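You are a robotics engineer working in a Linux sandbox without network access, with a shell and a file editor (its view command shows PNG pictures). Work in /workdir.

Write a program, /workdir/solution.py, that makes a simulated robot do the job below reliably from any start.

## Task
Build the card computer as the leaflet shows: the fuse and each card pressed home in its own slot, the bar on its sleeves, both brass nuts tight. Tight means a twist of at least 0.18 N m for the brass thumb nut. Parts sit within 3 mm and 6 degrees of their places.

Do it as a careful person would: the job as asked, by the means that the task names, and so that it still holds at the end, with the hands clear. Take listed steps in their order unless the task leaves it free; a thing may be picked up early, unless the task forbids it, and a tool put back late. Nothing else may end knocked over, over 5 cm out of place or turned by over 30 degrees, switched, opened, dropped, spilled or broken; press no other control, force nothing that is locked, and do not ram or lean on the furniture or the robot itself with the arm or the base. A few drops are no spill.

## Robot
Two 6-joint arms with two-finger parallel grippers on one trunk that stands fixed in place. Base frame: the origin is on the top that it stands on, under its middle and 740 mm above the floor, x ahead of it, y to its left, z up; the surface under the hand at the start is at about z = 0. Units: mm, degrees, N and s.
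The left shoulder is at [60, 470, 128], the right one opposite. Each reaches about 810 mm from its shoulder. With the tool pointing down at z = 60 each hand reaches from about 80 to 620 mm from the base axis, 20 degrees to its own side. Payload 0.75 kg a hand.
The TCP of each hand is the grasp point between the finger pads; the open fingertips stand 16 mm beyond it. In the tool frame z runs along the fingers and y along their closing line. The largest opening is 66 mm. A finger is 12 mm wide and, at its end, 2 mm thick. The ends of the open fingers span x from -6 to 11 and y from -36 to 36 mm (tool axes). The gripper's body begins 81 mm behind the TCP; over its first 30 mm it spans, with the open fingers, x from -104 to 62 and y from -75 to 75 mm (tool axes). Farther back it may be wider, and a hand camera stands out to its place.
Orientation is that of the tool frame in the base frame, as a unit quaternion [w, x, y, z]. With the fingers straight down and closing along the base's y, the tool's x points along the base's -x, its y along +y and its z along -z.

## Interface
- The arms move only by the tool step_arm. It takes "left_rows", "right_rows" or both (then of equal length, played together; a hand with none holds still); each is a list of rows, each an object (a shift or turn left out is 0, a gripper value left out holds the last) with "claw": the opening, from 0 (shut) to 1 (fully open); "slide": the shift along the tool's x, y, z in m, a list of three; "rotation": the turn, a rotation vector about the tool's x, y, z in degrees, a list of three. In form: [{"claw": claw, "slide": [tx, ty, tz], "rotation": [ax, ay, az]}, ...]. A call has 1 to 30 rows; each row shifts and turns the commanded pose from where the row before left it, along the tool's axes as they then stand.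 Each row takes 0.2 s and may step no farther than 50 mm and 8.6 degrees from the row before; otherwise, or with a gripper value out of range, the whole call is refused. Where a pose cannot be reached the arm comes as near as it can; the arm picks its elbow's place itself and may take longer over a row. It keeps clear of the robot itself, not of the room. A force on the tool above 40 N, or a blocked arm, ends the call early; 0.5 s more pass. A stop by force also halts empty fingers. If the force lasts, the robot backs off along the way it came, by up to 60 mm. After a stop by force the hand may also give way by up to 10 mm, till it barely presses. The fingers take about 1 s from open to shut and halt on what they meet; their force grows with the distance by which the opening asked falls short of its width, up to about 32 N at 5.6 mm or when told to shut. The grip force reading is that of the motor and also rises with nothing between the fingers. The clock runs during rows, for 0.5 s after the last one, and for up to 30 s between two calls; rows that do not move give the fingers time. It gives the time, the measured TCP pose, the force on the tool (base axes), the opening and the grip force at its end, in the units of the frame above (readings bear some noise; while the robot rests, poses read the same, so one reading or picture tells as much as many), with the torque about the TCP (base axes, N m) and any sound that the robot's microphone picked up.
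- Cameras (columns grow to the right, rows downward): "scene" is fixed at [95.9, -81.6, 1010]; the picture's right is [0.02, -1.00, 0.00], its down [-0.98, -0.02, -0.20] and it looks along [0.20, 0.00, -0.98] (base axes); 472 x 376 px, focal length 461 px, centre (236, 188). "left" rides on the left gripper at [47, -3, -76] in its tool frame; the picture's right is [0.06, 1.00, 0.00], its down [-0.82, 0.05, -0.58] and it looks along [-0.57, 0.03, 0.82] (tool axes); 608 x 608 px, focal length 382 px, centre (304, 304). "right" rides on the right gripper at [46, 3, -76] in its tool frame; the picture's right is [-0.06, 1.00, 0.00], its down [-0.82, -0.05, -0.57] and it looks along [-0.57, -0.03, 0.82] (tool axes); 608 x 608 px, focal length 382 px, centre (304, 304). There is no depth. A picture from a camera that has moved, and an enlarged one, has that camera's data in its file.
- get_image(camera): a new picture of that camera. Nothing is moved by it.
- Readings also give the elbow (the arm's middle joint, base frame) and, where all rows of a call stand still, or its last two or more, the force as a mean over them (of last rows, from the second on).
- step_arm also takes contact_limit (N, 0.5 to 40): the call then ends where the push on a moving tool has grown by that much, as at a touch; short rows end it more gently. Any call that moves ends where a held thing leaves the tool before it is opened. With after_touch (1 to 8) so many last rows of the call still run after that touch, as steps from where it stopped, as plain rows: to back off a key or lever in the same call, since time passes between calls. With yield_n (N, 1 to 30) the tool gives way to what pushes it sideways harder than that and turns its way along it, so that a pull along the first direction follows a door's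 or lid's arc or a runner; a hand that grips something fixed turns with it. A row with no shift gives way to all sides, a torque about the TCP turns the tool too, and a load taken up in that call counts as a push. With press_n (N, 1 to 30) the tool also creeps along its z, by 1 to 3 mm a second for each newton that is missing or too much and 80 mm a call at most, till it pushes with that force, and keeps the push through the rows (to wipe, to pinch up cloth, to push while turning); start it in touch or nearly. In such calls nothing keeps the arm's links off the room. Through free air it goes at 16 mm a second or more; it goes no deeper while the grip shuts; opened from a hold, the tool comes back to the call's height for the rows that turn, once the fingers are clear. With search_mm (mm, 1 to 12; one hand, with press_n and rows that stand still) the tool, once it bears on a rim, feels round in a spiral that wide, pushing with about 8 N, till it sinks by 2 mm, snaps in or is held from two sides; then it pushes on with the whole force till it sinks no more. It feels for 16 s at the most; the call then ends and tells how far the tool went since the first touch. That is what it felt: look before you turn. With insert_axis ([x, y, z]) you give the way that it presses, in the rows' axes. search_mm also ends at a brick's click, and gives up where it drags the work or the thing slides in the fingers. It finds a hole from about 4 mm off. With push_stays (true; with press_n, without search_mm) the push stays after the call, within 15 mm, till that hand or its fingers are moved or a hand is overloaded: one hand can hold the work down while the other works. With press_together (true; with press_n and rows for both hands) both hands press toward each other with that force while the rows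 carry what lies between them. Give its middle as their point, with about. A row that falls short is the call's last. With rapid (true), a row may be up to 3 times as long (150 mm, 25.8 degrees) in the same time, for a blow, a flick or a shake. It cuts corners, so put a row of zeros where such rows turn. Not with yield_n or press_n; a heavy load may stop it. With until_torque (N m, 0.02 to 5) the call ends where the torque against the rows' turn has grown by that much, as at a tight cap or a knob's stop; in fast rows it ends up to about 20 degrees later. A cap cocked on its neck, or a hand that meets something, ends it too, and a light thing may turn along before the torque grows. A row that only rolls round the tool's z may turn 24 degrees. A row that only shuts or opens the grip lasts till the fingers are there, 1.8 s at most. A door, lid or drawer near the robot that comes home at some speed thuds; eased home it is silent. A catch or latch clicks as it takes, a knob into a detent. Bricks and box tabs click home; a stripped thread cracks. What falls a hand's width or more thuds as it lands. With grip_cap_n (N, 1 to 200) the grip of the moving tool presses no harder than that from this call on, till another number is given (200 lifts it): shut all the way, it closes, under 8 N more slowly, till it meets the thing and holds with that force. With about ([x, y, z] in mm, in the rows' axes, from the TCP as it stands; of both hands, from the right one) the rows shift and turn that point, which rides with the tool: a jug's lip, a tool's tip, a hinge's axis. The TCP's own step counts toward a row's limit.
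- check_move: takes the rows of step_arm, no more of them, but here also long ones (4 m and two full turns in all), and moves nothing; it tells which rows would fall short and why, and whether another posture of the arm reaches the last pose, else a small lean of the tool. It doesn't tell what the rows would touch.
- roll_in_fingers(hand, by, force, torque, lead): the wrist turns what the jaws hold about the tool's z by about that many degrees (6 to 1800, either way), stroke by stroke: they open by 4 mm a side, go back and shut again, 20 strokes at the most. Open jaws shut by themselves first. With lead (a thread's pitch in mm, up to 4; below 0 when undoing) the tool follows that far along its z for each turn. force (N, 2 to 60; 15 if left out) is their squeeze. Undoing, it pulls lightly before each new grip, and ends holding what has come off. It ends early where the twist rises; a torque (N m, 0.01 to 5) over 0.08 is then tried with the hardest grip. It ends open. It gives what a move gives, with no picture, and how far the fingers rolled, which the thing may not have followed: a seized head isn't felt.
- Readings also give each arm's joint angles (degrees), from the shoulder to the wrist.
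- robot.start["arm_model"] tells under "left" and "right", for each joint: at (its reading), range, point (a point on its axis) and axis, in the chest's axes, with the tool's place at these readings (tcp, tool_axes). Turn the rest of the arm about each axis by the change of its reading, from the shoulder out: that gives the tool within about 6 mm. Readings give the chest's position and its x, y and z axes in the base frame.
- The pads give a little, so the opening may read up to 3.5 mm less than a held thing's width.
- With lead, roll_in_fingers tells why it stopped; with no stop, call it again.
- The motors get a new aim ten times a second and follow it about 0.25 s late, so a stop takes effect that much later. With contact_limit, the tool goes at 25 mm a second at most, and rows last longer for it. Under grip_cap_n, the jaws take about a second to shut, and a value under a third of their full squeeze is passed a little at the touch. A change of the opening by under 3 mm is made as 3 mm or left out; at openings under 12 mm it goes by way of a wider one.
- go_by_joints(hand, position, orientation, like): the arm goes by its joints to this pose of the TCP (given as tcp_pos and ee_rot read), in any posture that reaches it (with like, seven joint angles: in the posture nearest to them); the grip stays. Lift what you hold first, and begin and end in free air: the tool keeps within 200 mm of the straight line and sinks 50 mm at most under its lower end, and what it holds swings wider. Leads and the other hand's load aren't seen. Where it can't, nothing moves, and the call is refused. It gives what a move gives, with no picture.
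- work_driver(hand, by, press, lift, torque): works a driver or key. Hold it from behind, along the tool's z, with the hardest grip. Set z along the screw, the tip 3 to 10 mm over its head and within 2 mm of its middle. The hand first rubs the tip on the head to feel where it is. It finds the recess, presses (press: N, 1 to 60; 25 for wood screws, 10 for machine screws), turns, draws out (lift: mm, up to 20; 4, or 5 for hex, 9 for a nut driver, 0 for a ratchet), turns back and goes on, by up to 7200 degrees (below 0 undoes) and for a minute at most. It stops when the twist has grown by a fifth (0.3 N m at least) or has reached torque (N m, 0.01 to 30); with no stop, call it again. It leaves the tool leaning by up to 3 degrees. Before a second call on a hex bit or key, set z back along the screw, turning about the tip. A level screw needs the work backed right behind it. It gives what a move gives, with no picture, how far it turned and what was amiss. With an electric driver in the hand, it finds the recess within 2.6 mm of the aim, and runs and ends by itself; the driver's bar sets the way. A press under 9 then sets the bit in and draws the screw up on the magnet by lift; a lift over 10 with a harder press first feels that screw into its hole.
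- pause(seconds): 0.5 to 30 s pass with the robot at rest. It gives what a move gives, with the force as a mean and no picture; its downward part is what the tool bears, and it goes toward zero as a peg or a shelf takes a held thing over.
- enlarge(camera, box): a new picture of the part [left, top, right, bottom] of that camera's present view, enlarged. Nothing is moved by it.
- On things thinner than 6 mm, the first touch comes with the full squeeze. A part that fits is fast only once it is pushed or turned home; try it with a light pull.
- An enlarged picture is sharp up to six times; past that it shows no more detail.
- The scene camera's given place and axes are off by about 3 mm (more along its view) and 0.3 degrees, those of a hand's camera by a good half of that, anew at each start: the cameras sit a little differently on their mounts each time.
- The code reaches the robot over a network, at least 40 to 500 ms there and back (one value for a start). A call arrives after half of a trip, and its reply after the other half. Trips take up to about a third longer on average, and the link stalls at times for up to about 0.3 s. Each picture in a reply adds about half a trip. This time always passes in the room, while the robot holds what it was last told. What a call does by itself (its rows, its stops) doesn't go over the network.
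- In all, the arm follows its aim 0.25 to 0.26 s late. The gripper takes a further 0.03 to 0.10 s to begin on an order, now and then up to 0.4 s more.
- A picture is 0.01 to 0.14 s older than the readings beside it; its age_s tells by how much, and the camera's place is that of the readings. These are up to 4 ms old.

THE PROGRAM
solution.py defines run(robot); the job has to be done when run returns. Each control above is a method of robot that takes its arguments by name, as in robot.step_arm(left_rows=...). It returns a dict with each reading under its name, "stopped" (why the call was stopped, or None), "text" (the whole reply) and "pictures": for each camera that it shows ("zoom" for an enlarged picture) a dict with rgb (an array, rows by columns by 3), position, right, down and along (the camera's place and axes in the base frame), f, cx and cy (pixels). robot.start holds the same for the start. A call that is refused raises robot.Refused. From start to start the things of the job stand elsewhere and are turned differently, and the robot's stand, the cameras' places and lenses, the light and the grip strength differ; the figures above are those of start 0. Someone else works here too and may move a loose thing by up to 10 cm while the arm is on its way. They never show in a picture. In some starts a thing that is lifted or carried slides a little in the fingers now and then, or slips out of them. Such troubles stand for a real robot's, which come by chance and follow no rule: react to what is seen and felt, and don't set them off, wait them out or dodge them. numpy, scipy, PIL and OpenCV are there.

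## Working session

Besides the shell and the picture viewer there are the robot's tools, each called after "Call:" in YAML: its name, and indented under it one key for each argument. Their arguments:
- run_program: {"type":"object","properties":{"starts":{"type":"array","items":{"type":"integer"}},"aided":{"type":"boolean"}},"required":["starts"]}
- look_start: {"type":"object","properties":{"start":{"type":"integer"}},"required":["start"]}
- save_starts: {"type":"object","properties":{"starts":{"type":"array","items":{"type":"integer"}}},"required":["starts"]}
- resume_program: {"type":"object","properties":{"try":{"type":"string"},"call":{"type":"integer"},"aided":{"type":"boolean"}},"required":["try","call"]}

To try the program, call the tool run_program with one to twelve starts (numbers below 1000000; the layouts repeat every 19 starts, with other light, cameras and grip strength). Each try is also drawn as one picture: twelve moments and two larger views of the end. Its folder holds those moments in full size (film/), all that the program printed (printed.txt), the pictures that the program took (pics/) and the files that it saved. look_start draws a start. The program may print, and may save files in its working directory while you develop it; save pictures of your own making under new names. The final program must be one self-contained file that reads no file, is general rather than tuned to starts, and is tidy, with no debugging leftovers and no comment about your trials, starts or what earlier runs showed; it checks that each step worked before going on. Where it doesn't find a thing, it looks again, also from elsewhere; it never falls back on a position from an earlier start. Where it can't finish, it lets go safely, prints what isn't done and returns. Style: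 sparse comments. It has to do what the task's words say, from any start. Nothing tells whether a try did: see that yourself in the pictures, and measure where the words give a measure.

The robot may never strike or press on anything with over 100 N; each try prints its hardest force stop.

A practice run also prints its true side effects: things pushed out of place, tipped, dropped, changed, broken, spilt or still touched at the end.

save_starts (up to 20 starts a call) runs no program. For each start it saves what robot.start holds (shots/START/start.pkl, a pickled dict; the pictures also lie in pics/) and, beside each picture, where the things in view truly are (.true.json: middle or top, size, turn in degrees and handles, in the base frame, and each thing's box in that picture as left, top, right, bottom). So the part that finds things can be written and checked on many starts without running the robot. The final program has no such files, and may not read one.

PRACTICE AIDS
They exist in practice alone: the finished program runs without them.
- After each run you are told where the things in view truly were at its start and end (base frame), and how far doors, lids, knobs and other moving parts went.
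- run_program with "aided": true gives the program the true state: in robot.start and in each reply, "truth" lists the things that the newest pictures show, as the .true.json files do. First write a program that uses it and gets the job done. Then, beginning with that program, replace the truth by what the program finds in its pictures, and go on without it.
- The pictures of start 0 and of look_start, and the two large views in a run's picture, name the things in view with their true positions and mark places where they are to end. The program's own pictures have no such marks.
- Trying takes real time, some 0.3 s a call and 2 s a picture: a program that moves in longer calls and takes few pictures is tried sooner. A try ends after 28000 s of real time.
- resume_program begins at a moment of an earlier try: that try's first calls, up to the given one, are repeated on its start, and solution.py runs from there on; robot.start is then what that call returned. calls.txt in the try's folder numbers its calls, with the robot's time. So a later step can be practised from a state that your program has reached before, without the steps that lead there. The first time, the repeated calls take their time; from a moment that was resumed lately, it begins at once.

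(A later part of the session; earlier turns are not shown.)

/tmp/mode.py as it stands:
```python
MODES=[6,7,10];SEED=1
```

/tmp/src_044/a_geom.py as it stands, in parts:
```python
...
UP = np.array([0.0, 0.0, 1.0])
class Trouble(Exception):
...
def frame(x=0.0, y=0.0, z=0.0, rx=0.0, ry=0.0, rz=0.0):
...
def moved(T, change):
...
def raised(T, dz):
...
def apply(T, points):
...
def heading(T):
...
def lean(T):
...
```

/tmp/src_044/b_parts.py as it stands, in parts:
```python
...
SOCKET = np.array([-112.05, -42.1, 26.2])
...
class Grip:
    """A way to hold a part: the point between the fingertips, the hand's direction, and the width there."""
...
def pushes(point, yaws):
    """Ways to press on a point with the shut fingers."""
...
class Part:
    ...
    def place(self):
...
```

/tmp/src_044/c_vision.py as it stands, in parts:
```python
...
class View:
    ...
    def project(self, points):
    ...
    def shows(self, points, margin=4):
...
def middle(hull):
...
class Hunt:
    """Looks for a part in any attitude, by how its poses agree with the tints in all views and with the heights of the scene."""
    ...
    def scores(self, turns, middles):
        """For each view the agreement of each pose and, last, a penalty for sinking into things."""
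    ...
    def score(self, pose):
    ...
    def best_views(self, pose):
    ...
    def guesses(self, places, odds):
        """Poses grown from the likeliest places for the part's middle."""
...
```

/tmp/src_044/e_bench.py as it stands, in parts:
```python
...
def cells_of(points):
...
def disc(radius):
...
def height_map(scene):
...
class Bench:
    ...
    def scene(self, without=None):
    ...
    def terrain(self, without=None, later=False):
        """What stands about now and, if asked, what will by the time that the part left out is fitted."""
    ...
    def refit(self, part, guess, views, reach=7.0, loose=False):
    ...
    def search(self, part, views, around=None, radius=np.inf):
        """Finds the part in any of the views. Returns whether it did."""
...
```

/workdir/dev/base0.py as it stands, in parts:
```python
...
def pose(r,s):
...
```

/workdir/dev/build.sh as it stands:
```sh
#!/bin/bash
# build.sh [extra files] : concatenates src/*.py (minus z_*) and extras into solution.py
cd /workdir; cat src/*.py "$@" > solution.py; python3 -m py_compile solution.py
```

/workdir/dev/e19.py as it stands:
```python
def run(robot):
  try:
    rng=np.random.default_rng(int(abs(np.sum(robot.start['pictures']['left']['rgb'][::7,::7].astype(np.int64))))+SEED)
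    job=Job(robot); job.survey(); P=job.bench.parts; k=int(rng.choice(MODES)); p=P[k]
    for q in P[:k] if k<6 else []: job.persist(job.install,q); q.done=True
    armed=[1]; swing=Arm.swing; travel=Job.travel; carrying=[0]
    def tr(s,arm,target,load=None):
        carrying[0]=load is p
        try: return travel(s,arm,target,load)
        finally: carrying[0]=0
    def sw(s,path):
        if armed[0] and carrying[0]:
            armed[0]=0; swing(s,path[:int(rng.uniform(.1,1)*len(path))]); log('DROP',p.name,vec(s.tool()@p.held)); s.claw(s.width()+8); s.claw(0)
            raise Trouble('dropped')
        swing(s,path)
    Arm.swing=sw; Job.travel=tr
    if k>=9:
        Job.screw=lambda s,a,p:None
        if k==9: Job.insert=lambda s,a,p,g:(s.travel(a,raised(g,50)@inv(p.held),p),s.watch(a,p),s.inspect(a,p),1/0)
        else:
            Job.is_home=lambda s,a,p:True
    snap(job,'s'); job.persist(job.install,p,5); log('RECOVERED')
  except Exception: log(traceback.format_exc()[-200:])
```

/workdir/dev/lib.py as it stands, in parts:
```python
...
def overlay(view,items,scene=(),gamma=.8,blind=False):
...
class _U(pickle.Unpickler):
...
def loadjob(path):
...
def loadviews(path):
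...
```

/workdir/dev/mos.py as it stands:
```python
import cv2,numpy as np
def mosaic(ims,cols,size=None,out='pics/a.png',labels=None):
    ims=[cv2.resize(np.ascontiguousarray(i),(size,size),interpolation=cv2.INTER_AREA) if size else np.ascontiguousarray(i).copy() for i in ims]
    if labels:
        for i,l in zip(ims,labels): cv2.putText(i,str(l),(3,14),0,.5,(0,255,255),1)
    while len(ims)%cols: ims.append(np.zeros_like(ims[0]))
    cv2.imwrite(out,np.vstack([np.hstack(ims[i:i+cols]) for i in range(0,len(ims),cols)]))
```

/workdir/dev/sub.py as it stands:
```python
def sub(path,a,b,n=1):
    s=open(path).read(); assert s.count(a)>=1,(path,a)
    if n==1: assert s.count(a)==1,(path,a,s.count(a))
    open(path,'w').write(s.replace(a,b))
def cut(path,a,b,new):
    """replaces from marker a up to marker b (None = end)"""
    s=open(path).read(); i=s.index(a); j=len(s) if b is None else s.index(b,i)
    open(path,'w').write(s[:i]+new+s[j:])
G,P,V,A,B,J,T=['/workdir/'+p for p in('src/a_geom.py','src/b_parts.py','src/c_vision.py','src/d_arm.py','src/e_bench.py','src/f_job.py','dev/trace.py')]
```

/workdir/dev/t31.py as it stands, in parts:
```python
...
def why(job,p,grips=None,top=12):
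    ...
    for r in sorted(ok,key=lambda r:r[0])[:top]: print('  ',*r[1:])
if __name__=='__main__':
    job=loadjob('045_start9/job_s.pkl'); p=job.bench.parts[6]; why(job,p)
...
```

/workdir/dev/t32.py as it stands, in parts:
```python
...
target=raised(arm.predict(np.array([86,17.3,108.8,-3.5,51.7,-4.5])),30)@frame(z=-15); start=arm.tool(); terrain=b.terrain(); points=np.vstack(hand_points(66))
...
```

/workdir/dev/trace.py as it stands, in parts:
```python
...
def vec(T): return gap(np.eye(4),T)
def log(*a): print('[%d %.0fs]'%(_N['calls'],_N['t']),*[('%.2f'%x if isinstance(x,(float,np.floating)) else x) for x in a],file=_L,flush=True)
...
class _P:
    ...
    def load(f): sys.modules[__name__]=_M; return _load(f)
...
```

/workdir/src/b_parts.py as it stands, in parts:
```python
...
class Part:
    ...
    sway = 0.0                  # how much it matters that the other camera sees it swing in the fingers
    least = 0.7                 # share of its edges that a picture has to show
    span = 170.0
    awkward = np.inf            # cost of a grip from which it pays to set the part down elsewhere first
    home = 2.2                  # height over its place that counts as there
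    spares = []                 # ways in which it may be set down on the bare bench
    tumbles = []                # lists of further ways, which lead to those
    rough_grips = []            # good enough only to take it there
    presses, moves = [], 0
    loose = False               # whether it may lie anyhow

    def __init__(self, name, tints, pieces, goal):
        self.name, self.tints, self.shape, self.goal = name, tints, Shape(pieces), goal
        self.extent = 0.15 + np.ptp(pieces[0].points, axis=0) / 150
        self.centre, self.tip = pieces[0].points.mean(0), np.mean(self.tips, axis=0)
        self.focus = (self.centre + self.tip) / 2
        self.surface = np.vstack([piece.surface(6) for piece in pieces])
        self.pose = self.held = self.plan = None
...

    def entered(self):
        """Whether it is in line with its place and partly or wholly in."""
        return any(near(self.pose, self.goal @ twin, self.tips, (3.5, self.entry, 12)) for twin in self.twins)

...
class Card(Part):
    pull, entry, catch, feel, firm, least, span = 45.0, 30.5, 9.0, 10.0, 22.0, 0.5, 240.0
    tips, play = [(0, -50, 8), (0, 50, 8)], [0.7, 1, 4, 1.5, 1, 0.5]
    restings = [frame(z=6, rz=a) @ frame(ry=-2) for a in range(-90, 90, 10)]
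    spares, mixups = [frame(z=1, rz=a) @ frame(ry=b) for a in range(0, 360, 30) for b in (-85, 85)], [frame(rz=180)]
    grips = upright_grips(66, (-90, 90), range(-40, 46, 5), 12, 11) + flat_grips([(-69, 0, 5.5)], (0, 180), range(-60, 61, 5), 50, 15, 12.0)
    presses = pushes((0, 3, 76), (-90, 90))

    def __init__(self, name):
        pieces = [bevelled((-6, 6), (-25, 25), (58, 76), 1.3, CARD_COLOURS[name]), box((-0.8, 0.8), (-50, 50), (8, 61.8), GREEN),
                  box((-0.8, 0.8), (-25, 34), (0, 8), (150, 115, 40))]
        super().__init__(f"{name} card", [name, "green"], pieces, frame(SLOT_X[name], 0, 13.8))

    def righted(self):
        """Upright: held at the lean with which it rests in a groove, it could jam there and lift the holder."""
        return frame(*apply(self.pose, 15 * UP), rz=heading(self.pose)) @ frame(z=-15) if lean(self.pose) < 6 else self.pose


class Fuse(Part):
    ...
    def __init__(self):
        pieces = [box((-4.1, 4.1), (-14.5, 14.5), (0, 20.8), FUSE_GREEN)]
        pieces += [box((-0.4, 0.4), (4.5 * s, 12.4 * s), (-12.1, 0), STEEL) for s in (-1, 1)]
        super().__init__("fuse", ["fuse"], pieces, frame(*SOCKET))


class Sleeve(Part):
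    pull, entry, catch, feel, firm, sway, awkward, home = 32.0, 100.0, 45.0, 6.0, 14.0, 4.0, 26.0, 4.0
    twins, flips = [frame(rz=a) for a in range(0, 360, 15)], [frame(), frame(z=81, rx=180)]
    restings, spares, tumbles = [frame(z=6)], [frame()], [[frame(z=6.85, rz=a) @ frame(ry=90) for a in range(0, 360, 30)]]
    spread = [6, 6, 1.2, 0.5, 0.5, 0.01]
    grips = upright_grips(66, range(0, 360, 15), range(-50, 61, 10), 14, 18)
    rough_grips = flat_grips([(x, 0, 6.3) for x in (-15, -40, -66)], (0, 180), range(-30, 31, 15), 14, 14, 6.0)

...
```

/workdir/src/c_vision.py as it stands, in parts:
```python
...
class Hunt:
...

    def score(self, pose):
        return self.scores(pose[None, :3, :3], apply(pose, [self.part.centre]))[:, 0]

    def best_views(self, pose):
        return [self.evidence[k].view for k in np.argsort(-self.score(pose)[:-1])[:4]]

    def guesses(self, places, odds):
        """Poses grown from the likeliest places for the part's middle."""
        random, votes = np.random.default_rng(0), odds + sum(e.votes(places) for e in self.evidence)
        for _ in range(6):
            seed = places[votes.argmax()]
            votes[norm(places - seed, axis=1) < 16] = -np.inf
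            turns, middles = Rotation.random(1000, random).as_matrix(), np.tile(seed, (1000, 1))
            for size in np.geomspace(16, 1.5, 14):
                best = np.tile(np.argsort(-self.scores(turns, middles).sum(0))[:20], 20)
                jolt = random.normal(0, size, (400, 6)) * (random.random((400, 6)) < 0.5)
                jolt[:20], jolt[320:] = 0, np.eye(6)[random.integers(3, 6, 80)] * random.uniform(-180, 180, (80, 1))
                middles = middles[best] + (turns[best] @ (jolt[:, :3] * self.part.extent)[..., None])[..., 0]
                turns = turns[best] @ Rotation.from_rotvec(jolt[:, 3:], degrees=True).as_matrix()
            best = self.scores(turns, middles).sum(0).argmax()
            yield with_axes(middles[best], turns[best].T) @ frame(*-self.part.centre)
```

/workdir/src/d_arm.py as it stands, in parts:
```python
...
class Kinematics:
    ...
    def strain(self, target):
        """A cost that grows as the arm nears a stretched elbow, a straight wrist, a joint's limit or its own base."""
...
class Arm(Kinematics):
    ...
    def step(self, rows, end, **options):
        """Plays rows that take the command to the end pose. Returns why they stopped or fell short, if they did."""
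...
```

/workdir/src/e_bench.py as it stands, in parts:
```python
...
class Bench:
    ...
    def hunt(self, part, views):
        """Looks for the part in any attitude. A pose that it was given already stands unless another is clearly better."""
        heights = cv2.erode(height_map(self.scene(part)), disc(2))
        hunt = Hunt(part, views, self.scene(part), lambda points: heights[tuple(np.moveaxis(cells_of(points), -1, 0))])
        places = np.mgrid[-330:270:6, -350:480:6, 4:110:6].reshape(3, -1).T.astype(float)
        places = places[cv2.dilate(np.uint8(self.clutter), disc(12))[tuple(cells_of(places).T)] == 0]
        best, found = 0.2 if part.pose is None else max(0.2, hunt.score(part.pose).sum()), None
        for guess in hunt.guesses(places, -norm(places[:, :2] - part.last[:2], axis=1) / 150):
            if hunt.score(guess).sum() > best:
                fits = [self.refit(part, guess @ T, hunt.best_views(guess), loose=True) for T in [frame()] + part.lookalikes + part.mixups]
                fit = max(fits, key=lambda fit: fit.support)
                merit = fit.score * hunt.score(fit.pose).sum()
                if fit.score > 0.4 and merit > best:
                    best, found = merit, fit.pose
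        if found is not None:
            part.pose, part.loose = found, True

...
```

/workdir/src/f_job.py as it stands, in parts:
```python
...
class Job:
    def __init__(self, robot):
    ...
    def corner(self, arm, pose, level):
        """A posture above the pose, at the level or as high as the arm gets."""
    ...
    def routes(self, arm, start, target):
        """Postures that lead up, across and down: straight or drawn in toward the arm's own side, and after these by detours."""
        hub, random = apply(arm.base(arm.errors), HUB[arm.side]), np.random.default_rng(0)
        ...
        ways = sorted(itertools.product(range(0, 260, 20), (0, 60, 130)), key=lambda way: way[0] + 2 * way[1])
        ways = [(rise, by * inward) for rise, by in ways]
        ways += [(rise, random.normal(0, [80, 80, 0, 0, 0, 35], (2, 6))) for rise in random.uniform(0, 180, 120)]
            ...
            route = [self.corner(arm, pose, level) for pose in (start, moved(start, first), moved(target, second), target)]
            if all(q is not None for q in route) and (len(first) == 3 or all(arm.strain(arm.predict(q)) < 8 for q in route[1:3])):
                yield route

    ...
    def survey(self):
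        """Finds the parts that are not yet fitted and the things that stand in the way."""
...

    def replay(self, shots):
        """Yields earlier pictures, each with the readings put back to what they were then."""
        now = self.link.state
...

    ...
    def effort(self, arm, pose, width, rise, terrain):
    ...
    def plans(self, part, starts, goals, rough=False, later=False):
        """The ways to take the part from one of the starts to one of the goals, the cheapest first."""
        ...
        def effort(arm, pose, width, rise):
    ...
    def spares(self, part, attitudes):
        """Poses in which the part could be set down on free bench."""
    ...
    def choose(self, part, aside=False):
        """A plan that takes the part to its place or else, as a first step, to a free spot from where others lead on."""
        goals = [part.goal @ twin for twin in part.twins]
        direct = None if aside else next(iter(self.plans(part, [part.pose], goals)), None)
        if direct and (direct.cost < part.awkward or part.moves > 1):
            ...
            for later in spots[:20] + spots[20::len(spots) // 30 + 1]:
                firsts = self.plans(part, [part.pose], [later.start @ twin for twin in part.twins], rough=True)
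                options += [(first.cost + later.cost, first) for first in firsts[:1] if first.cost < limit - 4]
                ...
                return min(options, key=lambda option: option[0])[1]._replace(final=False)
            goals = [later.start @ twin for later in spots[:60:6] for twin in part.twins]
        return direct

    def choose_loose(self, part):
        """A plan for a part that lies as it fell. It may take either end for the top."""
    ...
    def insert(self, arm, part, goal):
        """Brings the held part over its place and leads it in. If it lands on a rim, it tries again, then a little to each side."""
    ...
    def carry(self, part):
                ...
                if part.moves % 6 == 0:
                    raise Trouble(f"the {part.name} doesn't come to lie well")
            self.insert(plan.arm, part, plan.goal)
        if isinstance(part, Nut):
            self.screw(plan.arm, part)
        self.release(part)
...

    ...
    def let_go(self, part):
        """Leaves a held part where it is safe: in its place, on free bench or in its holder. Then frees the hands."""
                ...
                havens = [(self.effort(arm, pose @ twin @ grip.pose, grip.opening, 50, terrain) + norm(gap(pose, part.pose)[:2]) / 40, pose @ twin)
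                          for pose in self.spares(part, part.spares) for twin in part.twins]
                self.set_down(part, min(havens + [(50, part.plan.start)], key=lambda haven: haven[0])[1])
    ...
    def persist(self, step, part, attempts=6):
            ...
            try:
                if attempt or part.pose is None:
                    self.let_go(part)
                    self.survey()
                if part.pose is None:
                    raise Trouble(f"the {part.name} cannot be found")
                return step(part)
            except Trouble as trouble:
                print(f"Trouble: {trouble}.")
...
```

```bash
cd /workdir/dev; cat > /tmp/ed3.py <<'E'
from sub import *
cut(J,'        ways = [(rise, by * inward) for rise, by in ways]','            if all(q is not None for q in route) and','''        ways = [([max(start[2, 3], target[2, 3]) + rise] * 2, by * inward) for rise, by in ways]
        ways += [([start[2, 3], target[2, 3]] + random.uniform(20, 200, 2), random.normal(0, [80, 80, 0, 0, 0, 35], (2, 6))) for _ in range(120)]
        for levels, (first, second) in ways:
            corners = start, moved(start, first), moved(target, second), target
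            route = [self.corner(arm, pose, level) for pose, level in zip(corners, np.repeat(levels, 2))]
''')
sub(P,'''        super().__init__("fuse", ["fuse"], pieces, frame(*SOCKET))
''','''        super().__init__("fuse", ["fuse"], pieces, frame(*SOCKET))

    def righted(self):
        """Level, if it lies nearly so."""
        normal = self.pose[:3, 0] * np.sign(self.pose[2, 0])
        if normal[2] < 0.97:
            return self.pose
        about = frame(*self.place())
        return raised(about @ frame(0, 0, 0, *np.degrees(np.cross(normal, UP))) @ inv(about) @ self.pose, max(4.4 - about[2, 3], 0))
''')
sub(J,'next(iter(self.plans(part, [part.pose], goals)), None)','next(iter(self.plans(part, [part.righted()], goals)), None)')
sub(J,'firsts = self.plans(part, [part.pose], [later','firsts = self.plans(part, [part.righted()], [later')
E
PYTHONPATH=. python3 /tmp/ed3.py; grep -n "plan.start\|best.start\|righted" ../src/f_job.py; cat >> t32.py <<'E'
t=time.time(); print(job.route(arm,start,target,None),time.time()-t)
job=loadjob('045_start9/job_s.pkl'); p=job.bench.parts[6]; print(job.choose(p)[0],vec(p.righted()),lean(p.righted()))
E
OMP_NUM_THREADS=1 python3 t32.py | tail -3
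```

```text
241:        direct = None if aside else next(iter(self.plans(part, [part.righted()], goals)), None)
247:            cheapest = {id(plan.start): plan for plan in onward[::-1] if plan.cost < limit - 6}
250:                firsts = self.plans(part, [part.righted()], [later.start @ twin for twin in part.twins], rough=True)
269:        part.pose = best.start if best else pose
301:            return raised(part.righted() @ grip.pose, rise)
319:                part.held = inv(arm.tool()) @ part.righted()
333:            if plan is None and part.plan and norm(gap(part.plan.start, part.pose)) < 12:
337:                part.plan = plan._replace(start=part.righted())
403:        if arm.lower(raised(target, -5), feel=6, entry=part.pull, firm=(11, 6)) > 11 and pose is not part.plan.start:
525:                self.set_down(part, min(havens + [(50, part.plan.start)], key=lambda haven: haven[0])[1])
805 75 119 20 [-291.36  182.    127.45] [-308.    150.35  110.5 ] [ 7.6  35.5  15.75]
[array([ 15.75, -37.36, 102.29,   0.7 , 115.42, -33.61]), array([ -2.04, -34.55, 100.78,  -0.82, 114.78, -64.62]), array([70.69, 13.22, 90.34, -2.19, 76.45, 61.9 ]), array([85.96,  7.68, 97.92, -3.12, 72.16, -5.31]), array([ 86.03,  12.74, 105.64,  -3.29,  59.39,  -4.8 ])] 1.7628788948059082
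4.650952757388405 [ 50.32 -92.63   4.89 -16.75  88.83  16.77] 89.96387913992407
```

```bash
cd /workdir/dev; cat > t33.py <<'E'
import sys; sys.path.insert(0,'/workdir/dev')
from t31 import *
import lib
for s in sys.argv[1:]:
    job,p=lib._U(open(f'/tmp/st_043_start{s}.pkl','rb')).load(); P=p.pose; q=[q for q in Bench().parts if q.name==p.name][0]; q.pose=P; q.loose=True; q.last=p.last
    job.bench.parts[job.bench.parts.index(p)]=q; p=q
    print('==',s,p.place(),'up in card frame',P[2,:3]); why(job,p,top=4); t=time.time(); r=job.choose_loose(p); print(r and (r.cost,r.final,r.arm.side),time.time()-t)
E
OMP_NUM_THREADS=1 python3 t33.py 0 1 2 4 5
```

```text
== 0 [ 51.86 133.32  13.18] up in card frame [ 1.   -0.06  0.03]
100 poses 37 reachable 6 free
   l 49 0.2 [ -7.8 -31.5 -13.7] 5 50
   r 78 4.8 [ -7.6 -17.3 -11.7] 27 50
   r 77 8.9 [ -7.6 -31.4 -19.4] 22 50
   l 47 5.5 [ -7.5 -31.9 -22.1] 8 50
None 12.832480430603027
== 1 [33.18 39.51 76.44] up in card frame [-0.25  0.95  0.18]
26 poses 14 reachable 0 free
   l 20 3.4 [  3.3 -23.6 -19.5] 51 12
   l 21 4.3 [  3.5 -16.3  -8.7] 56 12
   l 22 4.3 [  3.7 -10.   -0.7] 61 12
   l 18 0.8 [  4.  -39.4 -28.3] 42 12
None 3.721367120742798
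== 2 [ 75.32 -23.98  64.88] up in card frame [0.54 0.66 0.52]
106 poses 20 reachable 0 free
   r 57 0.1 [ 12.2 -31.1   4.9] 41 50
   r 63 3.2 [ 12.5 -25.6 -82.5] 42 50
   r 58 0.1 [ 12.5 -26.  -15.8] 42 50
   r 59 0.1 [ 12.8 -21.8 -36.4] 42 50
None 8.302841186523438
== 4 [79.64 -4.7  89.8 ] up in card frame [0.   0.71 0.7 ]
102 poses 36 reachable 26 free
   r 23 0.5 [-14.3 -17.6 -88.6] 30 12
   r 22 0.4 [-15.5 -14.1 -76.4] 25 12
   r 12 0.7 [-13.9 -22.5 -88.6] 25 12
   r 11 0.7 [-13.6 -20.7 -88.4] 30 12
(np.float64(3.7410833339044007), True, 'right') 0.16897344589233398
== 5 [84.81 42.6  62.89] up in card frame [0.61 0.01 0.8 ]
132 poses 77 reachable 13 free
   r 70 0.8 [-37.7 -65.  -33.8] 38 50
   r 69 0.8 [-37.9 -65.  -33.2] 33 50
   r 67 0.7 [-38.5 -39.5 -32.4] 23 50
   r 55 0.5 [-38.2 -31.7 -35.6] 18 50
None 2.418651580810547
```

```bash
cd /workdir/dev; cat > t34.py <<'E'
import sys; sys.path.insert(0,'/workdir/dev')
from t31 import *
import lib
def get(s):
    job,p=lib._U(open(f'/tmp/st_043_start{s}.pkl','rb')).load(); P=p.pose; q=[q for q in Bench().parts if q.name==p.name][0]; q.pose=P; q.loose=True; q.last=p.last
    job.bench.parts[job.bench.parts.index(p)]=q; return job,q
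if __name__=='__main__':
  for s in (0,5):
    job,p=get(s); terrain=job.bench.terrain(p,True); sp=job.spares(p,p.spares); print('spares',len(sp))
    for arm in job.arms:
        print(arm.side,[(k,round(180-lean(p.goal@g.pose)),round(arm.strain(p.goal@g.pose),1),round(job.effort(arm,p.goal@g.pose,58,60,terrain),1)) for k,g in enumerate(p.grips) if g.width==50 and lean(p.goal@g.pose)>120 and arm.strain(p.goal@g.pose)<99])
    on=job.plans(p,sp,[p.goal],later=True); print(len(on),[(round(o.cost,1),o.arm.side,p.grips.index(o.grip),o.start[:2,3].round()) for o in on[:5]])
E
OMP_NUM_THREADS=1 python3 t34.py | sed 's/np.float64//g'
```

```text
spares 532
right [(59, 35, (6.1), (inf)), (60, 30, (2.7), (inf)), (61, 30, (2.1), (inf)), (62, 35, (4.8), (inf)), (104, 60, (0.2), (inf)), (105, 55, (0.2), (inf)), (106, 50, (0.2), (inf)), (107, 45, (0.3), (inf)), (108, 40, (0.3), (inf)), (109, 35, (0.3), (inf)), (110, 30, (0.3), (8.7)), (111, 30, (0.2), (0.5)), (112, 35, (0.3), (0.5)), (113, 40, (0.3), (0.6)), (114, 45, (0.3), (2.6)), (115, 50, (0.3), (2.7)), (116, 55, (0.4), (2.7))]
left [(104, 60, (3.2), (inf)), (105, 55, (3.9), (inf)), (106, 50, (5.1), (inf)), (115, 50, (6.1), (inf)), (116, 55, (4.5), (inf))]
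389 [((15.3), 'right', 117, array([ -88., -241.])), ((15.3), 'right', 117, array([ -43., -241.])), ((15.3), 'right', 117, array([ -88., -286.])), ((15.3), 'right', 117, array([ -43., -286.])), ((15.3), 'right', 117, array([-221., -104.]))]
spares 80
right [(56, 50, (1.4), (inf)), (57, 45, (0.8), (inf)), (58, 40, (0.3), (inf)), (59, 35, (0.1), (inf)), (60, 30, (0.1), (inf)), (61, 30, (0.5), (1.1)), (62, 35, (0.5), (1.6)), (63, 40, (0.6), (2.2)), (64, 45, (1.1), (inf)), (65, 50, (1.6), (inf)), (104, 60, (0.2), (inf)), (105, 55, (0.2), (inf)), (106, 50, (0.2), (inf)), (107, 45, (0.2), (inf)), (108, 40, (0.2), (8.5)), (109, 35, (0.3), (2.6)), (110, 30, (0.3), (0.6)), (111, 30, (0.3), (0.6)), (112, 35, (0.3), (0.6)), (113, 40, (0.3), (0.7)), (114, 45, (0.4), (2.7)), (115, 50, (0.4), (2.8)), (116, 55, (0.4), (2.8))]
left []
12 [((15.5), 'right', 118, array([ -45., -236.])), ((15.5), 'right', 117, array([ -45., -236.])), ((15.6), 'right', 115, array([ -45., -236.])), ((15.6), 'right', 118, array([  -0., -236.])), ((17.2), 'right', 109, array([ -45., -236.]))]
```

```bash
cd /workdir/dev; cat > t35.py <<'E'
import sys; sys.path.insert(0,'/workdir/dev')
from lib import *
def one(s):
    out=[]
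    for k in range(6):
        job=loadjob(f'044_start{s}/job_i{k}.pkl'); p=job.bench.parts[k]; rack=p.righted(); r=''
        for b in (-85,85):
            sp=job.spares(p,[frame(z=1, rz=a) @ frame(ry=b) for a in range(0, 360, 30)])
            for goals in ([p.goal],[rack,rack@frame(rz=180)]):
                on=job.plans(p,sp,goals,later=True); r+='%2d%s'%(on[0].cost-12,on[0].arm.side[0]) if on else ' --'
            r+='/'
        out.append(r)
    return '%d: '%(s%19)+' '.join(out)
from multiprocessing import Pool
with Pool(2) as P: print('\n'.join(P.map(one,[76,77,78,81,83,87])))
E
time OMP_NUM_THREADS=1 python3 t35.py
```

```text
0:  6r 2l/ 5r 2l/  -- 3l/ 3r 3l/  -- 1r/ 3r 1r/  4r 1l/ 1r 1l/  6r 1l/ 2r 1l/  6r 1l/ 2r 1l/
1:  2r 2l/ 5r 2l/  4r 3l/ 3r 3l/  -- 2l/ 3r 2l/  4r 3l/ 1r 3l/  6r 1l/ 2r 1l/  6r 1r/ 2r 1r/
2:  7r 2l/ 5r 2l/  -- 4l/ 3r 4l/  -- 2l/ 3r 2l/  4r 2l/ 1r 2l/  6r 1l/ 3r 1l/  7r 1l/ 3r 1l/
5:  4r 4l/ 5r 3r/ 12r 4l/ 3r 4l/  -- 3l/ 3r 3l/ 14r 4l/ 1r 4l/  -- 1l/ 2r 1l/ 20r 2l/ 3r 2l/
7:  2r 1r/ 6r 1r/  3r 4r/ 6r 4r/ 14r 1r/ 4r 1r/  3r 4r/ 0r 4r/  7r 2l/ 2r 2l/  5r 1l/ 2r 1l/
11:  2r 2l/ 7r 2l/  2r 2r/ 3r 2r/  7r 4r/ 3r 4r/  4r 3r/ 1r 6r/  6r 1r/ 2r 1r/  6r 1l/ 2r 1l/
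real	0m48.905s
user	1m34.924s
sys	0m1.146s
```

```bash
cd /workdir/dev; cat > t36.py <<'E'
import sys; sys.path.insert(0,'/workdir/dev')
from lib import *
job=loadjob('043_start3/job_s.pkl'); b=job.bench; p=b.parts[0]; V=loadviews('043_start3/views2.pkl'); p.pose=None; c=np.array([-20,-4,55.])
heights = cv2.erode(height_map(b.scene(p)), disc(2))
hunt = Hunt(p, V, b.scene(p), lambda points: heights[tuple(np.moveaxis(cells_of(points), -1, 0))])
ks=sorted([k for k,v in enumerate(V) if v.shows(c[None],60).any()],key=lambda k:norm(V[k].pose[:3,3]-c))[:5]
cr=lambda im,k:cv2.getRectSubPix(im,(240,240),tuple(map(float,V[k].project(c)[0])))
rows=[np.hstack([cr(np.ascontiguousarray(V[k].rgb[...,::-1]),k) for k in ks])]+[np.hstack([cr(cv2.cvtColor(np.uint8(np.clip((hunt.evidence[k].gains[t]+.6)*159,0,255)),cv2.COLOR_GRAY2BGR),k) for k in ks]) for t in (0,1)]
cv2.imwrite('/tmp/m.jpg',np.vstack(rows))
E
OMP_NUM_THREADS=1 python3 t36.py
```

```text
(no output)
```

View /tmp/m.jpg

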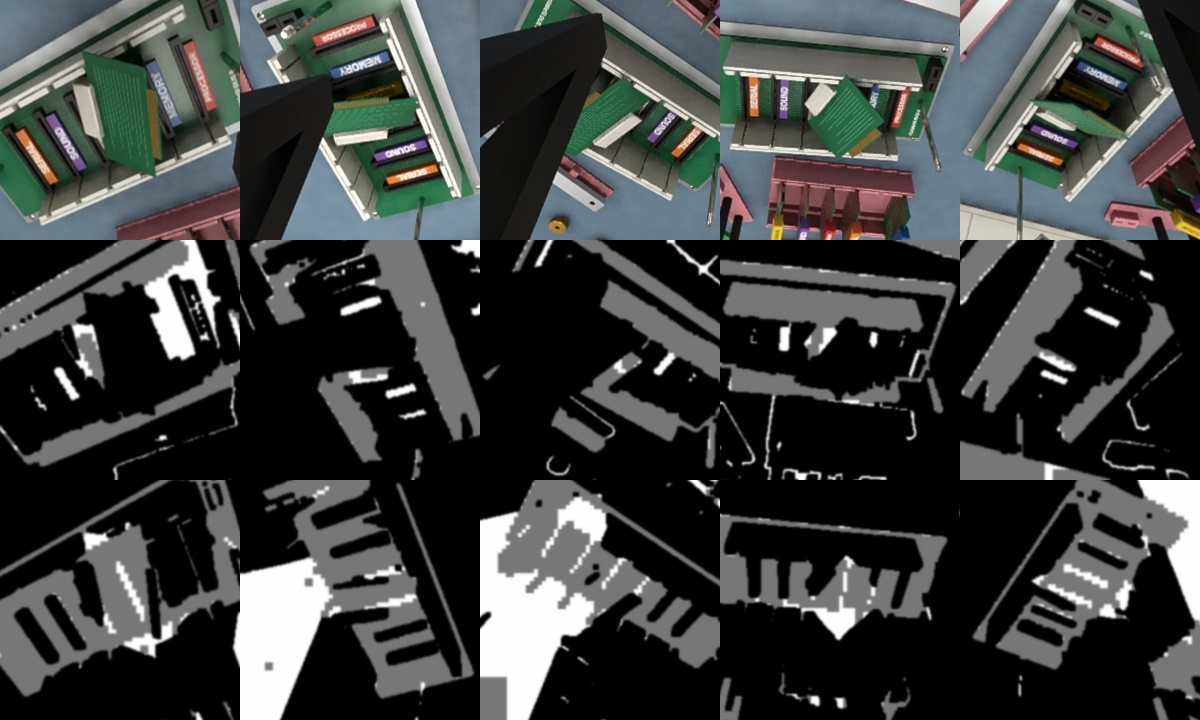

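```bash
cd /workdir/dev; cat > /tmp/ed4.py <<'E'
from sub import *
sub(V,'''    def guesses(self, places, odds):
        """Poses grown from the likeliest places for the part's middle."""
        random, votes = np.random.default_rng(0), odds + sum(e.votes(places) for e in self.evidence)
        for _ in range(6):
            seed = places[votes.argmax()]
''','''    def guesses(self, places):
        """Poses grown from the likeliest places for the part's middle: near where it last was, and then anywhere."""
        random, votes = np.random.default_rng(0), sum(e.votes(places) for e in self.evidence)
        for reach in (12, 12, 12, 25, 25, 150, 150, 150, 150, 150):
            seed = places[np.argmax(votes - norm(places[:, :2] - self.part.last[:2], axis=1) / reach)]
''')
sub(B,'hunt.guesses(places, -norm(places[:, :2] - part.last[:2], axis=1) / 150)','hunt.guesses(places)')
sub(P,'''    presses = pushes((0, 3, 76), (-90, 90))
''','''    rough_grips = [Grip((0, y, z), 90 * s, s * (inward + tilt), width, 14, 6 + abs(tilt) / 30)
                   for y, z, inward, width in ((-16, 67, 55, 12), (16, 67, -55, 12), (-40, 51, 55, 2), (40, 51, -55, 2),
                                               (-40, 19, 125, 2), (40, 19, -125, 2), (0, 12, 180, 2))
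                   for tilt in range(-45, 46, 15) for s in (-1, 1)]
    presses, hinges = pushes((0, 3, 76), (-90, 90)), range(0, 360, 90)
''')
sub(P,'''    presses, moves = [], 0
''','''    hinges = []                 # sides on which it may be stood, to fall over when let go
    presses, moves = [], 0
''')
sub(P,'''    def entered(self):''','''    def leanings(self, pose):
        """Poses on an edge, from which it would fall into this one."""
        for side in self.hinges:
            across = frame(rz=heading(pose @ frame(rz=90)) + side)
            pivot = across @ frame(apply(inv(across) @ pose, self.shape.points)[:, 0].max())
            leaning = pivot @ frame(ry=68) @ inv(pivot) @ pose
            yield raised(leaning, -apply(leaning, self.shape.points)[:, 2].min())

    def entered(self):''')
sub(J,'''                firsts = self.plans(part, [part.righted()], [later.start @ twin for twin in part.twins], rough=True)
''','''                firsts = (self.plans(part, [part.righted()], [later.start @ twin for twin in part.twins], rough=True)
                          or self.plans(part, [part.righted()], list(part.leanings(later.start)), rough=True))
''')
sub(J,'> 11 and pose is not part.plan.start:','> 11 and pose is not part.plan.start and not part.loose:')
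sub(J,'''                    raise Trouble(f"the {part.name} doesn't come to lie well")
''','''                    raise Trouble(f"the {part.name} doesn't come to lie well")
                if part.hinges:
                    self.find(part)
''')
sub(J,'''                if attempt or part.pose is None:
                    self.let_go(part)
                    self.survey()
                if part.pose is None:
                    raise Trouble(f"the {part.name} cannot be found")
                return step(part)
''','''                if attempt or part.pose is None:
                    self.let_go(part)
                    self.find(part)
                return step(part)
''')
sub(J,'''    def replay(self, shots):''','''    def find(self, part):
        self.survey()
        if part.pose is None:
            raise Trouble(f"the {part.name} cannot be found")

    def replay(self, shots):''')
E
PYTHONPATH=. python3 /tmp/ed4.py; OMP_NUM_THREADS=1 python3 t28.py 043 0 1 2 3 4 5 2>&1 | tail -5; sed -i 's/why(job,p,top=4)/why(job,p,top=1)/; s/(r.cost,r.final,r.arm.side)/(round(r.cost,1),r.final,r.arm.side,r.grip.width,r.goal[2,:3])/' t33.py;  OMP_NUM_THREADS=1 python3 t33.py 0 1 2 3 4 5
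```

```text
== 0 [ 51.86 133.32  13.29] up in card frame [ 1.   -0.06  0.03]
100 poses 36 reachable 5 free
   l 49 0.2 [ -7.8 -31.7 -13.9] 5 50
None 17.786537647247314
== 1 [33.05 39.45 76.6 ] up in card frame [ 0.25 -0.95  0.18]
98 poses 53 reachable 35 free
   r 174 1.0 [ -14.4  -60.7 -106.2] 16 2
(np.float64(6.2), False, 'right', 12, array([-0.37, -0.93,  0.03])) 0.8244123458862305
== 2 [ 75.32 -23.98  64.88] up in card frame [0.54 0.66 0.52]
182 poses 44 reachable 0 free
   l 219 2.2 [  0.5  -4.4 -11.9] 42 2
None 15.652191400527954
== 3 [204.11  97.37  11.67] up in card frame [ 0.66 -0.07 -0.75]
120 poses 16 reachable 7 free
   r 225 3.6 [-35.9 -57.8 -32.2] 42 2
(np.float64(10.5), False, 'left', 2, array([-0.45, -0.  , -0.89])) 2.383164405822754
== 4 [79.64 -4.69 89.81] up in card frame [0.01 0.71 0.7 ]
174 poses 70 reachable 55 free
   l 180 2.2 [-55.6 -73.4 -60.6] 40 2
(np.float64(3.7), True, 'right', 12, array([0., 0., 1.])) 0.11973786354064941
== 5 [84.91 43.12 62.54] up in card frame [0.61 0.01 0.79]
196 poses 109 reachable 7 free
   r 57 0.5 [-38.6 -12.3 -39.3] 8 50
(np.float64(16.0), False, 'right', 50, array([-0.29,  0.  ,  0.96])) 0.6862912178039551
```

```bash
cd /workdir/dev; cat > t36.py <<'E'
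import sys; sys.path.insert(0,'/workdir/dev')
from lib import *
job=loadjob('043_start3/job_s.pkl'); b=job.bench; p=b.parts[0]; V=loadviews('043_start3/views2.pkl'); p.pose=None; c=np.array([-20,-4,55.]); p.last=np.array([9.4,16,170])
heights = cv2.erode(height_map(b.scene(p)), disc(2))
hunt = Hunt(p, V, b.scene(p), lambda points: heights[tuple(np.moveaxis(cells_of(points), -1, 0))])
places = np.mgrid[-330:270:6, -350:480:6, 4:110:6].reshape(3, -1).T.astype(float)
places = places[cv2.dilate(np.uint8(b.clutter), disc(12))[tuple(cells_of(places).T)] == 0]; ims=[]
ks=sorted([k for k,v in enumerate(V) if v.shows(c[None],60).any()],key=lambda k:norm(V[k].pose[:3,3]-c))[:5]
for g in hunt.guesses(places):
    fits = [b.refit(p, g @ T, hunt.best_views(g), loose=True) for T in [frame()] + p.mixups]; f=max(fits,key=lambda f:f.support)
    print(apply(g,p.centre),g[2,:3],'%.2f'%hunt.score(g).sum(),'fit %.2f %d %.2f'%(f.score,f.count,hunt.score(f.pose).sum()))
    k=ks[3]; ims.append(cv2.getRectSubPix(overlay(V[k],[(p.shape,g)],b.scene(p)),(200,200),tuple(map(float,V[k].project(c)[0]))))
cv2.imwrite('/tmp/m.jpg',np.hstack(ims[:6]))
E
OMP_NUM_THREADS=1 python3 t36.py
```

```text
[  3.39 -15.17  39.06] [ 0.92  0.28 -0.26] 1.24 fit 0.37 301 0.99
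[  3.07 -13.72  39.48] [ 0.93  0.23 -0.29] 1.24 fit 0.33 316 0.61
[  2.11 -14.34  41.48] [ 0.88  0.37 -0.31] 1.23 fit 0.40 243 1.08
[ -1.4  -19.77  50.  ] [-0.92 -0.25 -0.3 ] 1.09 fit 0.38 314 0.52
[  0.93 183.2   97.04] [-0.35  0.09 -0.93] 0.12 fit 0.31 143 -0.23
[203.78  90.51  12.18] [-0.64  0.06 -0.77] 1.21 fit 0.62 179 1.08
[207.63 100.91   8.72] [ 0.73 -0.   -0.69] 1.22 fit 0.63 183 0.97
[180.89 289.67  15.23] [ 0.66 -0.21 -0.72] 1.45 fit 0.26 148 1.38
[ 233.21 -123.13    8.42] [-0.66 -0.08 -0.75] 0.96 fit 0.35 192 0.84
[203.58 107.3   10.65] [ 0.7   0.09 -0.7 ] 1.19 fit 0.56 174 1.08
```

View /tmp/m.jpg

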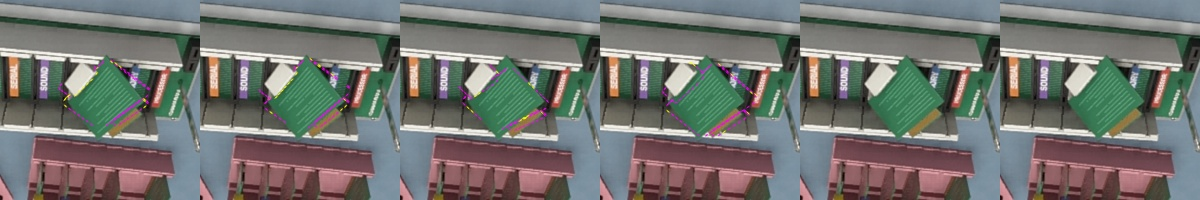

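```bash
cd /workdir/dev; cat > /tmp/ed5.py <<'E'
from sub import *
sub(P,'[name, "green"], pieces','[name, "green", "program"], pieces')
E
PYTHONPATH=. python3 /tmp/ed5.py; OMP_NUM_THREADS=1 python3 t36.py
```

```text
[33.28 17.28 27.45] [ 0.46 -0.25 -0.85] -0.93 fit 0.20 59 -1.96
[  1.35 -17.51  39.06] [ 0.74  0.29 -0.6 ] 1.31 fit 0.65 249 1.18
[  0.92 -18.6   38.96] [ 0.73  0.31 -0.6 ] 1.29 fit 0.65 250 1.21
[ -3.73 -29.61  46.12] [-0.76 -0.35 -0.55] 1.32 fit 0.57 222 0.71
[  1.34 183.08  96.94] [-0.33  0.11 -0.94] -0.34 fit 0.30 54 -0.47
[202.29  87.48  14.48] [-0.72  0.22 -0.66] 0.51 fit 0.39 146 0.27
[207.07 101.27   9.84] [ 0.73 -0.06 -0.68] 0.53 fit 0.40 159 0.19
[179.48 283.49  16.75] [ 0.72 -0.13 -0.68] 0.96 fit 0.54 155 0.49
[ 233.4  -121.98    9.42] [-0.71  0.1  -0.7 ] 0.36 fit 0.43 141 -0.12
[199.62  91.37  18.99] [-0.7  -0.59 -0.4 ] 0.52 fit 0.64 131 -0.36
```

```bash
cd /workdir/dev; cat > /tmp/ed6.py <<'E'
from sub import *
sub(P,'''    presses, hinges = pushes((0, 3, 76), (-90, 90)), range(0, 360, 90)
''','''    presses, hinges, tumbles = pushes((0, 3, 76), (-90, 90)), range(0, 360, 90), [spares]
''')
sub(J,'''            goals = [later.start @ twin for later in spots[:60:6] for twin in part.twins]
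''','''            goals = [pose for later in spots[:60:6] for pose in [later.start @ twin for twin in part.twins] + part.leanings(later.start)]
''')
sub(J,'list(part.leanings(later.start))','part.leanings(later.start)')
cut(P,'        for side in self.hinges:','    def entered(self):','''        poses = []
        for side in self.hinges:
            across = frame(rz=heading(pose @ frame(rz=90)) + side)
            pivot = across @ frame(apply(inv(across) @ pose, self.shape.points)[:, 0].max())
            poses.append(pivot @ frame(ry=72) @ inv(pivot) @ pose)
        return [raised(T, -apply(T, self.shape.points)[:, 2].min()) for T in poses]

''')
E
PYTHONPATH=. python3 /tmp/ed6.py; OMP_NUM_THREADS=1 python3 t28.py 043 0 1 2 3 4 5 2>&1 | tail -5; OMP_NUM_THREADS=1 python3 t33.py 0 1 2 3 5
```

```text
== 0 [ 51.79 133.28  13.21] up in card frame [ 1.   -0.06  0.03]
100 poses 36 reachable 5 free
   l 49 0.2 [ -7.8 -31.5 -13.7] 5 50
None 39.73210835456848Traceback (most recent call last):
  File "/workdir/dev/t33.py", line 7, in <module>
    print('==',s,p.place(),'up in card frame',P[2,:3]); why(job,p,top=1); t=time.time(); r=job.choose_loose(p); print(r and (round(r.cost,1),r.final,r.arm.side,r.grip.width,r.goal[2,:3]),time.time()-t)
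                 ~~~~~~~^^
  File "/workdir/src/b_parts.py", line 134, in place
    return apply(self.pose, self.centre)
  File "/workdir/src/a_geom.py", line 67, in apply
    return np.asarray(points, float) @ T[:3, :3].T + T[:3, 3]
                                       ~^^^^^^^^
TypeError: 'NoneType' object is not subscriptable
```

```bash
cd /workdir/dev; cat > t36.py <<'E'
import sys,re; sys.path.insert(0,'/workdir/dev')
from lib import *
run=sys.argv[1]
job=loadjob(f'{run}/job_s.pkl'); b=job.bench; V=loadviews(f'{run}/views2.pkl'); L=open(f'/workdir/runs/{run}/log.txt').read()
m=re.search(r'DROP (.*?) \[(.*?)\]',L); p=[q for q in b.parts if q.name==m[1] and not q.done][0]; p.last=apply(frame(*map(float,m[2].split())),p.centre); p.pose=None
heights = cv2.erode(height_map(b.scene(p)), disc(2))
hunt = Hunt(p, V, b.scene(p), lambda points: heights[tuple(np.moveaxis(cells_of(points), -1, 0))])
places = np.mgrid[-330:270:6, -350:480:6, 4:110:6].reshape(3, -1).T.astype(float)
places = places[cv2.dilate(np.uint8(b.clutter), disc(12))[tuple(cells_of(places).T)] == 0]
for g in hunt.guesses(places):
    fits = [b.refit(p, g @ T, hunt.best_views(g), loose=True) for T in [frame()] + p.mixups]
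    print(apply(g,p.centre),g[2,:3],'%.2f'%hunt.score(g).sum(),*['| fit %.2f %d %.2f'%(f.score,f.count,hunt.score(f.pose).sum()) for f in fits])
E
OMP_NUM_THREADS=1 python3 t36.py 043_start1 & cat > t37.py <<'E'
from t34 import *
job,p=get(0); on=job.plans(p,job.spares(p,p.spares),[p.goal],later=True); spots=sorted({id(o.start):o for o in on[::-1]}.values(),key=lambda o:o.cost)
goals=[pose for later in spots[:60:6] for pose in p.leanings(later.start)]; t=job.bench.terrain(p,True); o=[]
for g in goals[:8]:
    c=[(round(job.effort(job.arms[0],g@h.pose,58,60,t),1),round(180-lean(g@h.pose)),k,round(180-lean(p.pose@h.pose))) for k,h in enumerate(p.grips) if h.width==50 and lean(p.pose@h.pose)>115]
    o.append(str((g[2,:3],sorted(c)[:3])))
on2=job.plans(p,job.spares(p,p.spares),goals,rough=True,later=True); o.append(str((len(on2),[(round(x.cost),x.start[2,:3],x.grip.width) for x in on2[:3]])))
print('\n'.join(o).replace('np.float64',''))
E
OMP_NUM_THREADS=1 python3 t37.py; wait
```

```text
(array([-0.31, -0.95,  0.03]), [(inf, 98, 60, 58), (inf, 98, 61, 58), (inf, 99, 59, 53)])
(array([-0.22,  0.  ,  0.97]), [((0.0), 43, 60, 58), ((0.5), 48, 59, 53), ((2.9), 53, 58, 48)])
(array([-0.31,  0.95,  0.03]), [(inf, 98, 60, 58), (inf, 98, 61, 58), (inf, 99, 59, 53)])
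(array([-0.39, -0.  , -0.92]), [(inf, 53, 36, 62), (inf, 53, 85, 62), (inf, 58, 37, 57)])
(array([-0.31, -0.95,  0.03]), [(inf, 98, 60, 58), (inf, 98, 61, 58), (inf, 99, 59, 53)])
(array([-0.22, -0.  ,  0.97]), [((0.1), 43, 60, 58), ((0.1), 48, 59, 53), ((0.4), 53, 58, 48)])
(array([-0.31,  0.95,  0.03]), [(inf, 98, 60, 58), (inf, 98, 61, 58), (inf, 99, 59, 53)])
(array([-0.39,  0.  , -0.92]), [(inf, 53, 36, 62), (inf, 53, 85, 62), (inf, 58, 37, 57)])
(1300, [(13, array([-1.  ,  0.  ,  0.09]), 50), (13, array([-1.  ,  0.  ,  0.09]), 50), (13, array([-1.  ,  0.  ,  0.09]), 50)])
[26.61 37.84 92.86] [-0.05  0.62  0.78] 0.38 | fit 0.35 129 0.02 | fit 0.35 124 -0.35
[28.38 36.49 91.85] [ 0.07 -0.73  0.68] 0.41 | fit 0.40 170 0.09 | fit 0.40 171 -0.00
[55.76 11.84 23.75] [ 0.51  0.05 -0.86] -0.82 | fit 0.43 68 -1.36 | fit 0.31 67 -1.34
[32.92 45.97 76.64] [-0.17  0.91  0.38] 0.31 | fit 0.63 198 0.21 | fit 0.74 191 0.05
[32.79 39.14 79.62] [-0.26  0.92  0.3 ] 0.28 | fit 0.52 196 0.18 | fit 0.58 181 0.09
[ 62.68 -54.21  25.45] [-0.57 -0.48 -0.66] -1.44 | fit 0.35 26 -1.90 | fit 0.21 28 -2.69
[27.28 37.17 94.14] [-0.04  0.62  0.78] 0.38 | fit 0.34 128 0.16 | fit 0.37 122 -0.06
[ 58.64 -13.14  30.83] [-0.54 -0.1  -0.84] -0.97 | fit 0.43 65 -1.47 | fit 0.35 71 -1.59
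[57.14 11.17 19.27] [ 0.53 -0.04 -0.85] -0.83 | fit 0.43 61 -2.43 | fit 0.33 64 -1.56
[27.65 12.77 17.49] [ 0.08 -0.01 -1.  ] -0.35 | fit 0.00 0 -0.35 | fit 0.00 0 -1.01
```

```bash
cd /workdir/dev; cat > /tmp/ed7.py <<'E'
from sub import *
sub(P,'''    spares, mixups = [frame(z=1, rz=a) @ frame(ry=b) for a in range(0, 360, 30) for b in (-85, 85)], [frame(rz=180)]
''','''    spares, mixups = [frame(z=1, rz=a) @ frame(ry=85) for a in range(0, 360, 30)], [frame(rz=180)]
    tumbles, hinges = [[pose @ frame(ry=-170) for pose in spares]], range(0, 360, 90)
''')
sub(P,'''    presses, hinges, tumbles = pushes((0, 3, 76), (-90, 90)), range(0, 360, 90), [spares]
''','''    presses = pushes((0, 3, 76), (-90, 90))
''')
sub(J,'            goals = [pose for later in spots[:60:6]','            goals += [pose for later in spots[:60:6]')
sub(J,'for pose in self.spares(part, part.spares) for twin in part.twins]','for pose in self.spares(part, sum(part.tumbles * part.loose, part.spares)) for twin in part.twins]')
E
PYTHONPATH=. python3 /tmp/ed7.py; cat > t37.py <<'E'
import sys,re; sys.path.insert(0,'/workdir/dev')
from lib import *
run='043_start1'; job=loadjob(f'{run}/job_s.pkl'); b=job.bench; V=loadviews(f'{run}/views2.pkl'); p=b.parts[1]; p.pose=None
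heights = cv2.erode(height_map(b.scene(p)), disc(2))
hunt = Hunt(p, V, b.scene(p), lambda points: heights[tuple(np.moveaxis(cells_of(points), -1, 0))]); p.last=np.array([47,1.5,160])
places = np.mgrid[-330:270:6, -350:480:6, 4:110:6].reshape(3, -1).T.astype(float)
g=[g for g,_ in zip(hunt.guesses(places),range(4))][3]; f=b.refit(p,g@p.mixups[0],hunt.best_views(g),loose=True); print(f.score,f.pose[2,:3])
for k,(pts,n) in enumerate(hunt.speckles):
    pts=apply(f.pose,pts); n=n@f.pose[:3,:3].T; print(np.array([e.votes(pts,k,n).mean() for e in hunt.evidence]),np.clip(hunt.heights(pts)-pts[:,2]-1,0,4).mean())
E
OMP_NUM_THREADS=1 python3 t37.py & OMP_NUM_THREADS=1 python3 t33.py 0 3 5; wait
```

```text
0.7382198952879581 [ 0.26 -0.95  0.18]
[ 0.03 -0.02  0.02  0.05 -0.02 -0.01 -0.05  0.03 -0.    0.11  0.    0.    0.04] 0.0
[ 0.04  0.04  0.    0.07  0.05  0.03  0.03 -0.01 -0.01 -0.02  0.    0.   -0.03] 0.0
[-0.07 -0.04  0.01  0.05 -0.   -0.04 -0.06  0.   -0.   -0.06  0.    0.   -0.07] 0.0
== 0 [ 51.79 133.28  13.21] up in card frame [ 1.   -0.06  0.03]
100 poses 36 reachable 5 free
   l 49 0.2 [ -7.8 -31.5 -13.7] 5 50
(np.float64(24.0), False, 'right', 50, array([1.  , 0.  , 0.09])) 15.983195066452026
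== 3 [  0.15 -18.1   38.1 ] up in card frame [ 0.75  0.28 -0.6 ]
120 poses 54 reachable 6 free
   r 208 2.6 [-20.6 -27.  -23.3] 48 2
(np.float64(8.8), False, 'right', 2, array([-0.39, -0.  , -0.92])) 1.2552978992462158
== 5 [84.88 42.15 63.43] up in card frame [0.6  0.01 0.8 ]
196 poses 109 reachable 15 free
   r 70 0.8 [-38.2 -65.5 -34.2] 38 50
(np.float64(16.2), False, 'right', 50, array([-0.22,  0.  ,  0.97])) 0.8008420467376709
```

```bash
cd /workdir/dev; cat > /tmp/ed8.py <<'E'
from sub import *
sub(V,'''    def score(self, pose):
        return self.scores(pose[None, :3, :3], apply(pose, [self.part.centre]))[:, 0]

    def best_views(self, pose):
        return [self.evidence[k].view for k in np.argsort(-self.score(pose)[:-1])[:4]]
''','''    def score(self, pose):
        return self.scores(pose[None, :3, :3], apply(pose, [self.part.centre]))[:, 0]

    def agreement(self, pose):
        return self.score(pose).sum() + 0.35

    def best_views(self, pose):
        return [self.evidence[k].view for k in np.argsort(-self.score(pose)[:-1])[:4]]
''')
sub(B,'hunt.score(part.pose).sum()','hunt.agreement(part.pose)')
sub(B,'hunt.score(guess).sum()','hunt.agreement(guess)')
sub(B,'hunt.score(fit.pose).sum()','hunt.agreement(fit.pose)')
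E
PYTHONPATH=. python3 /tmp/ed8.py; OMP_NUM_THREADS=1 python3 t28.py 043 0 1 2 3 4 5 9 2>&1 | tail -5;  OMP_NUM_THREADS=1 python3 t33.py 1 2 9; cd ..; echo "MODES=[0,1,2,3];SEED=0" > /tmp/mode.py; cat /tmp/mode.py; sed -i 's/job.persist(job.install,p,5)/job.persist(job.install,p,6)/' dev/e19.py; dev/build.sh dev/trace.py dev/e19.py /tmp/mode.py
```

```text
== 1 [33.18 39.8  76.35] up in card frame [ 0.25 -0.95  0.18]
98 poses 53 reachable 35 free
   r 174 1.0 [ -14.1  -61.5 -105.9] 16 2
(np.float64(6.2), False, 'right', 12, array([-0.31, -0.95,  0.03])) 0.8644413948059082
== 2 [ 66.72 -17.35  74.88] up in card frame [-0.02  0.11  0.99]
204 poses 82 reachable 5 free
   r 136 0.8 [ -3.1 -25.2 -83. ] 16 12
(np.float64(15.2), False, 'right', 12, array([-0.31, -0.95,  0.03])) 9.983011722564697
== 9 [-92.95 149.02  63.27] up in card frame [-0.64  0.36  0.68]
194 poses 102 reachable 19 free
   l 107 0.3 [-11.1 -16.3 -68.3] 21 50
(np.float64(26.7), True, 'left', 50, array([0., 0., 1.])) 0.12945294380187988
MODES=[0,1,2,3];SEED=0
```

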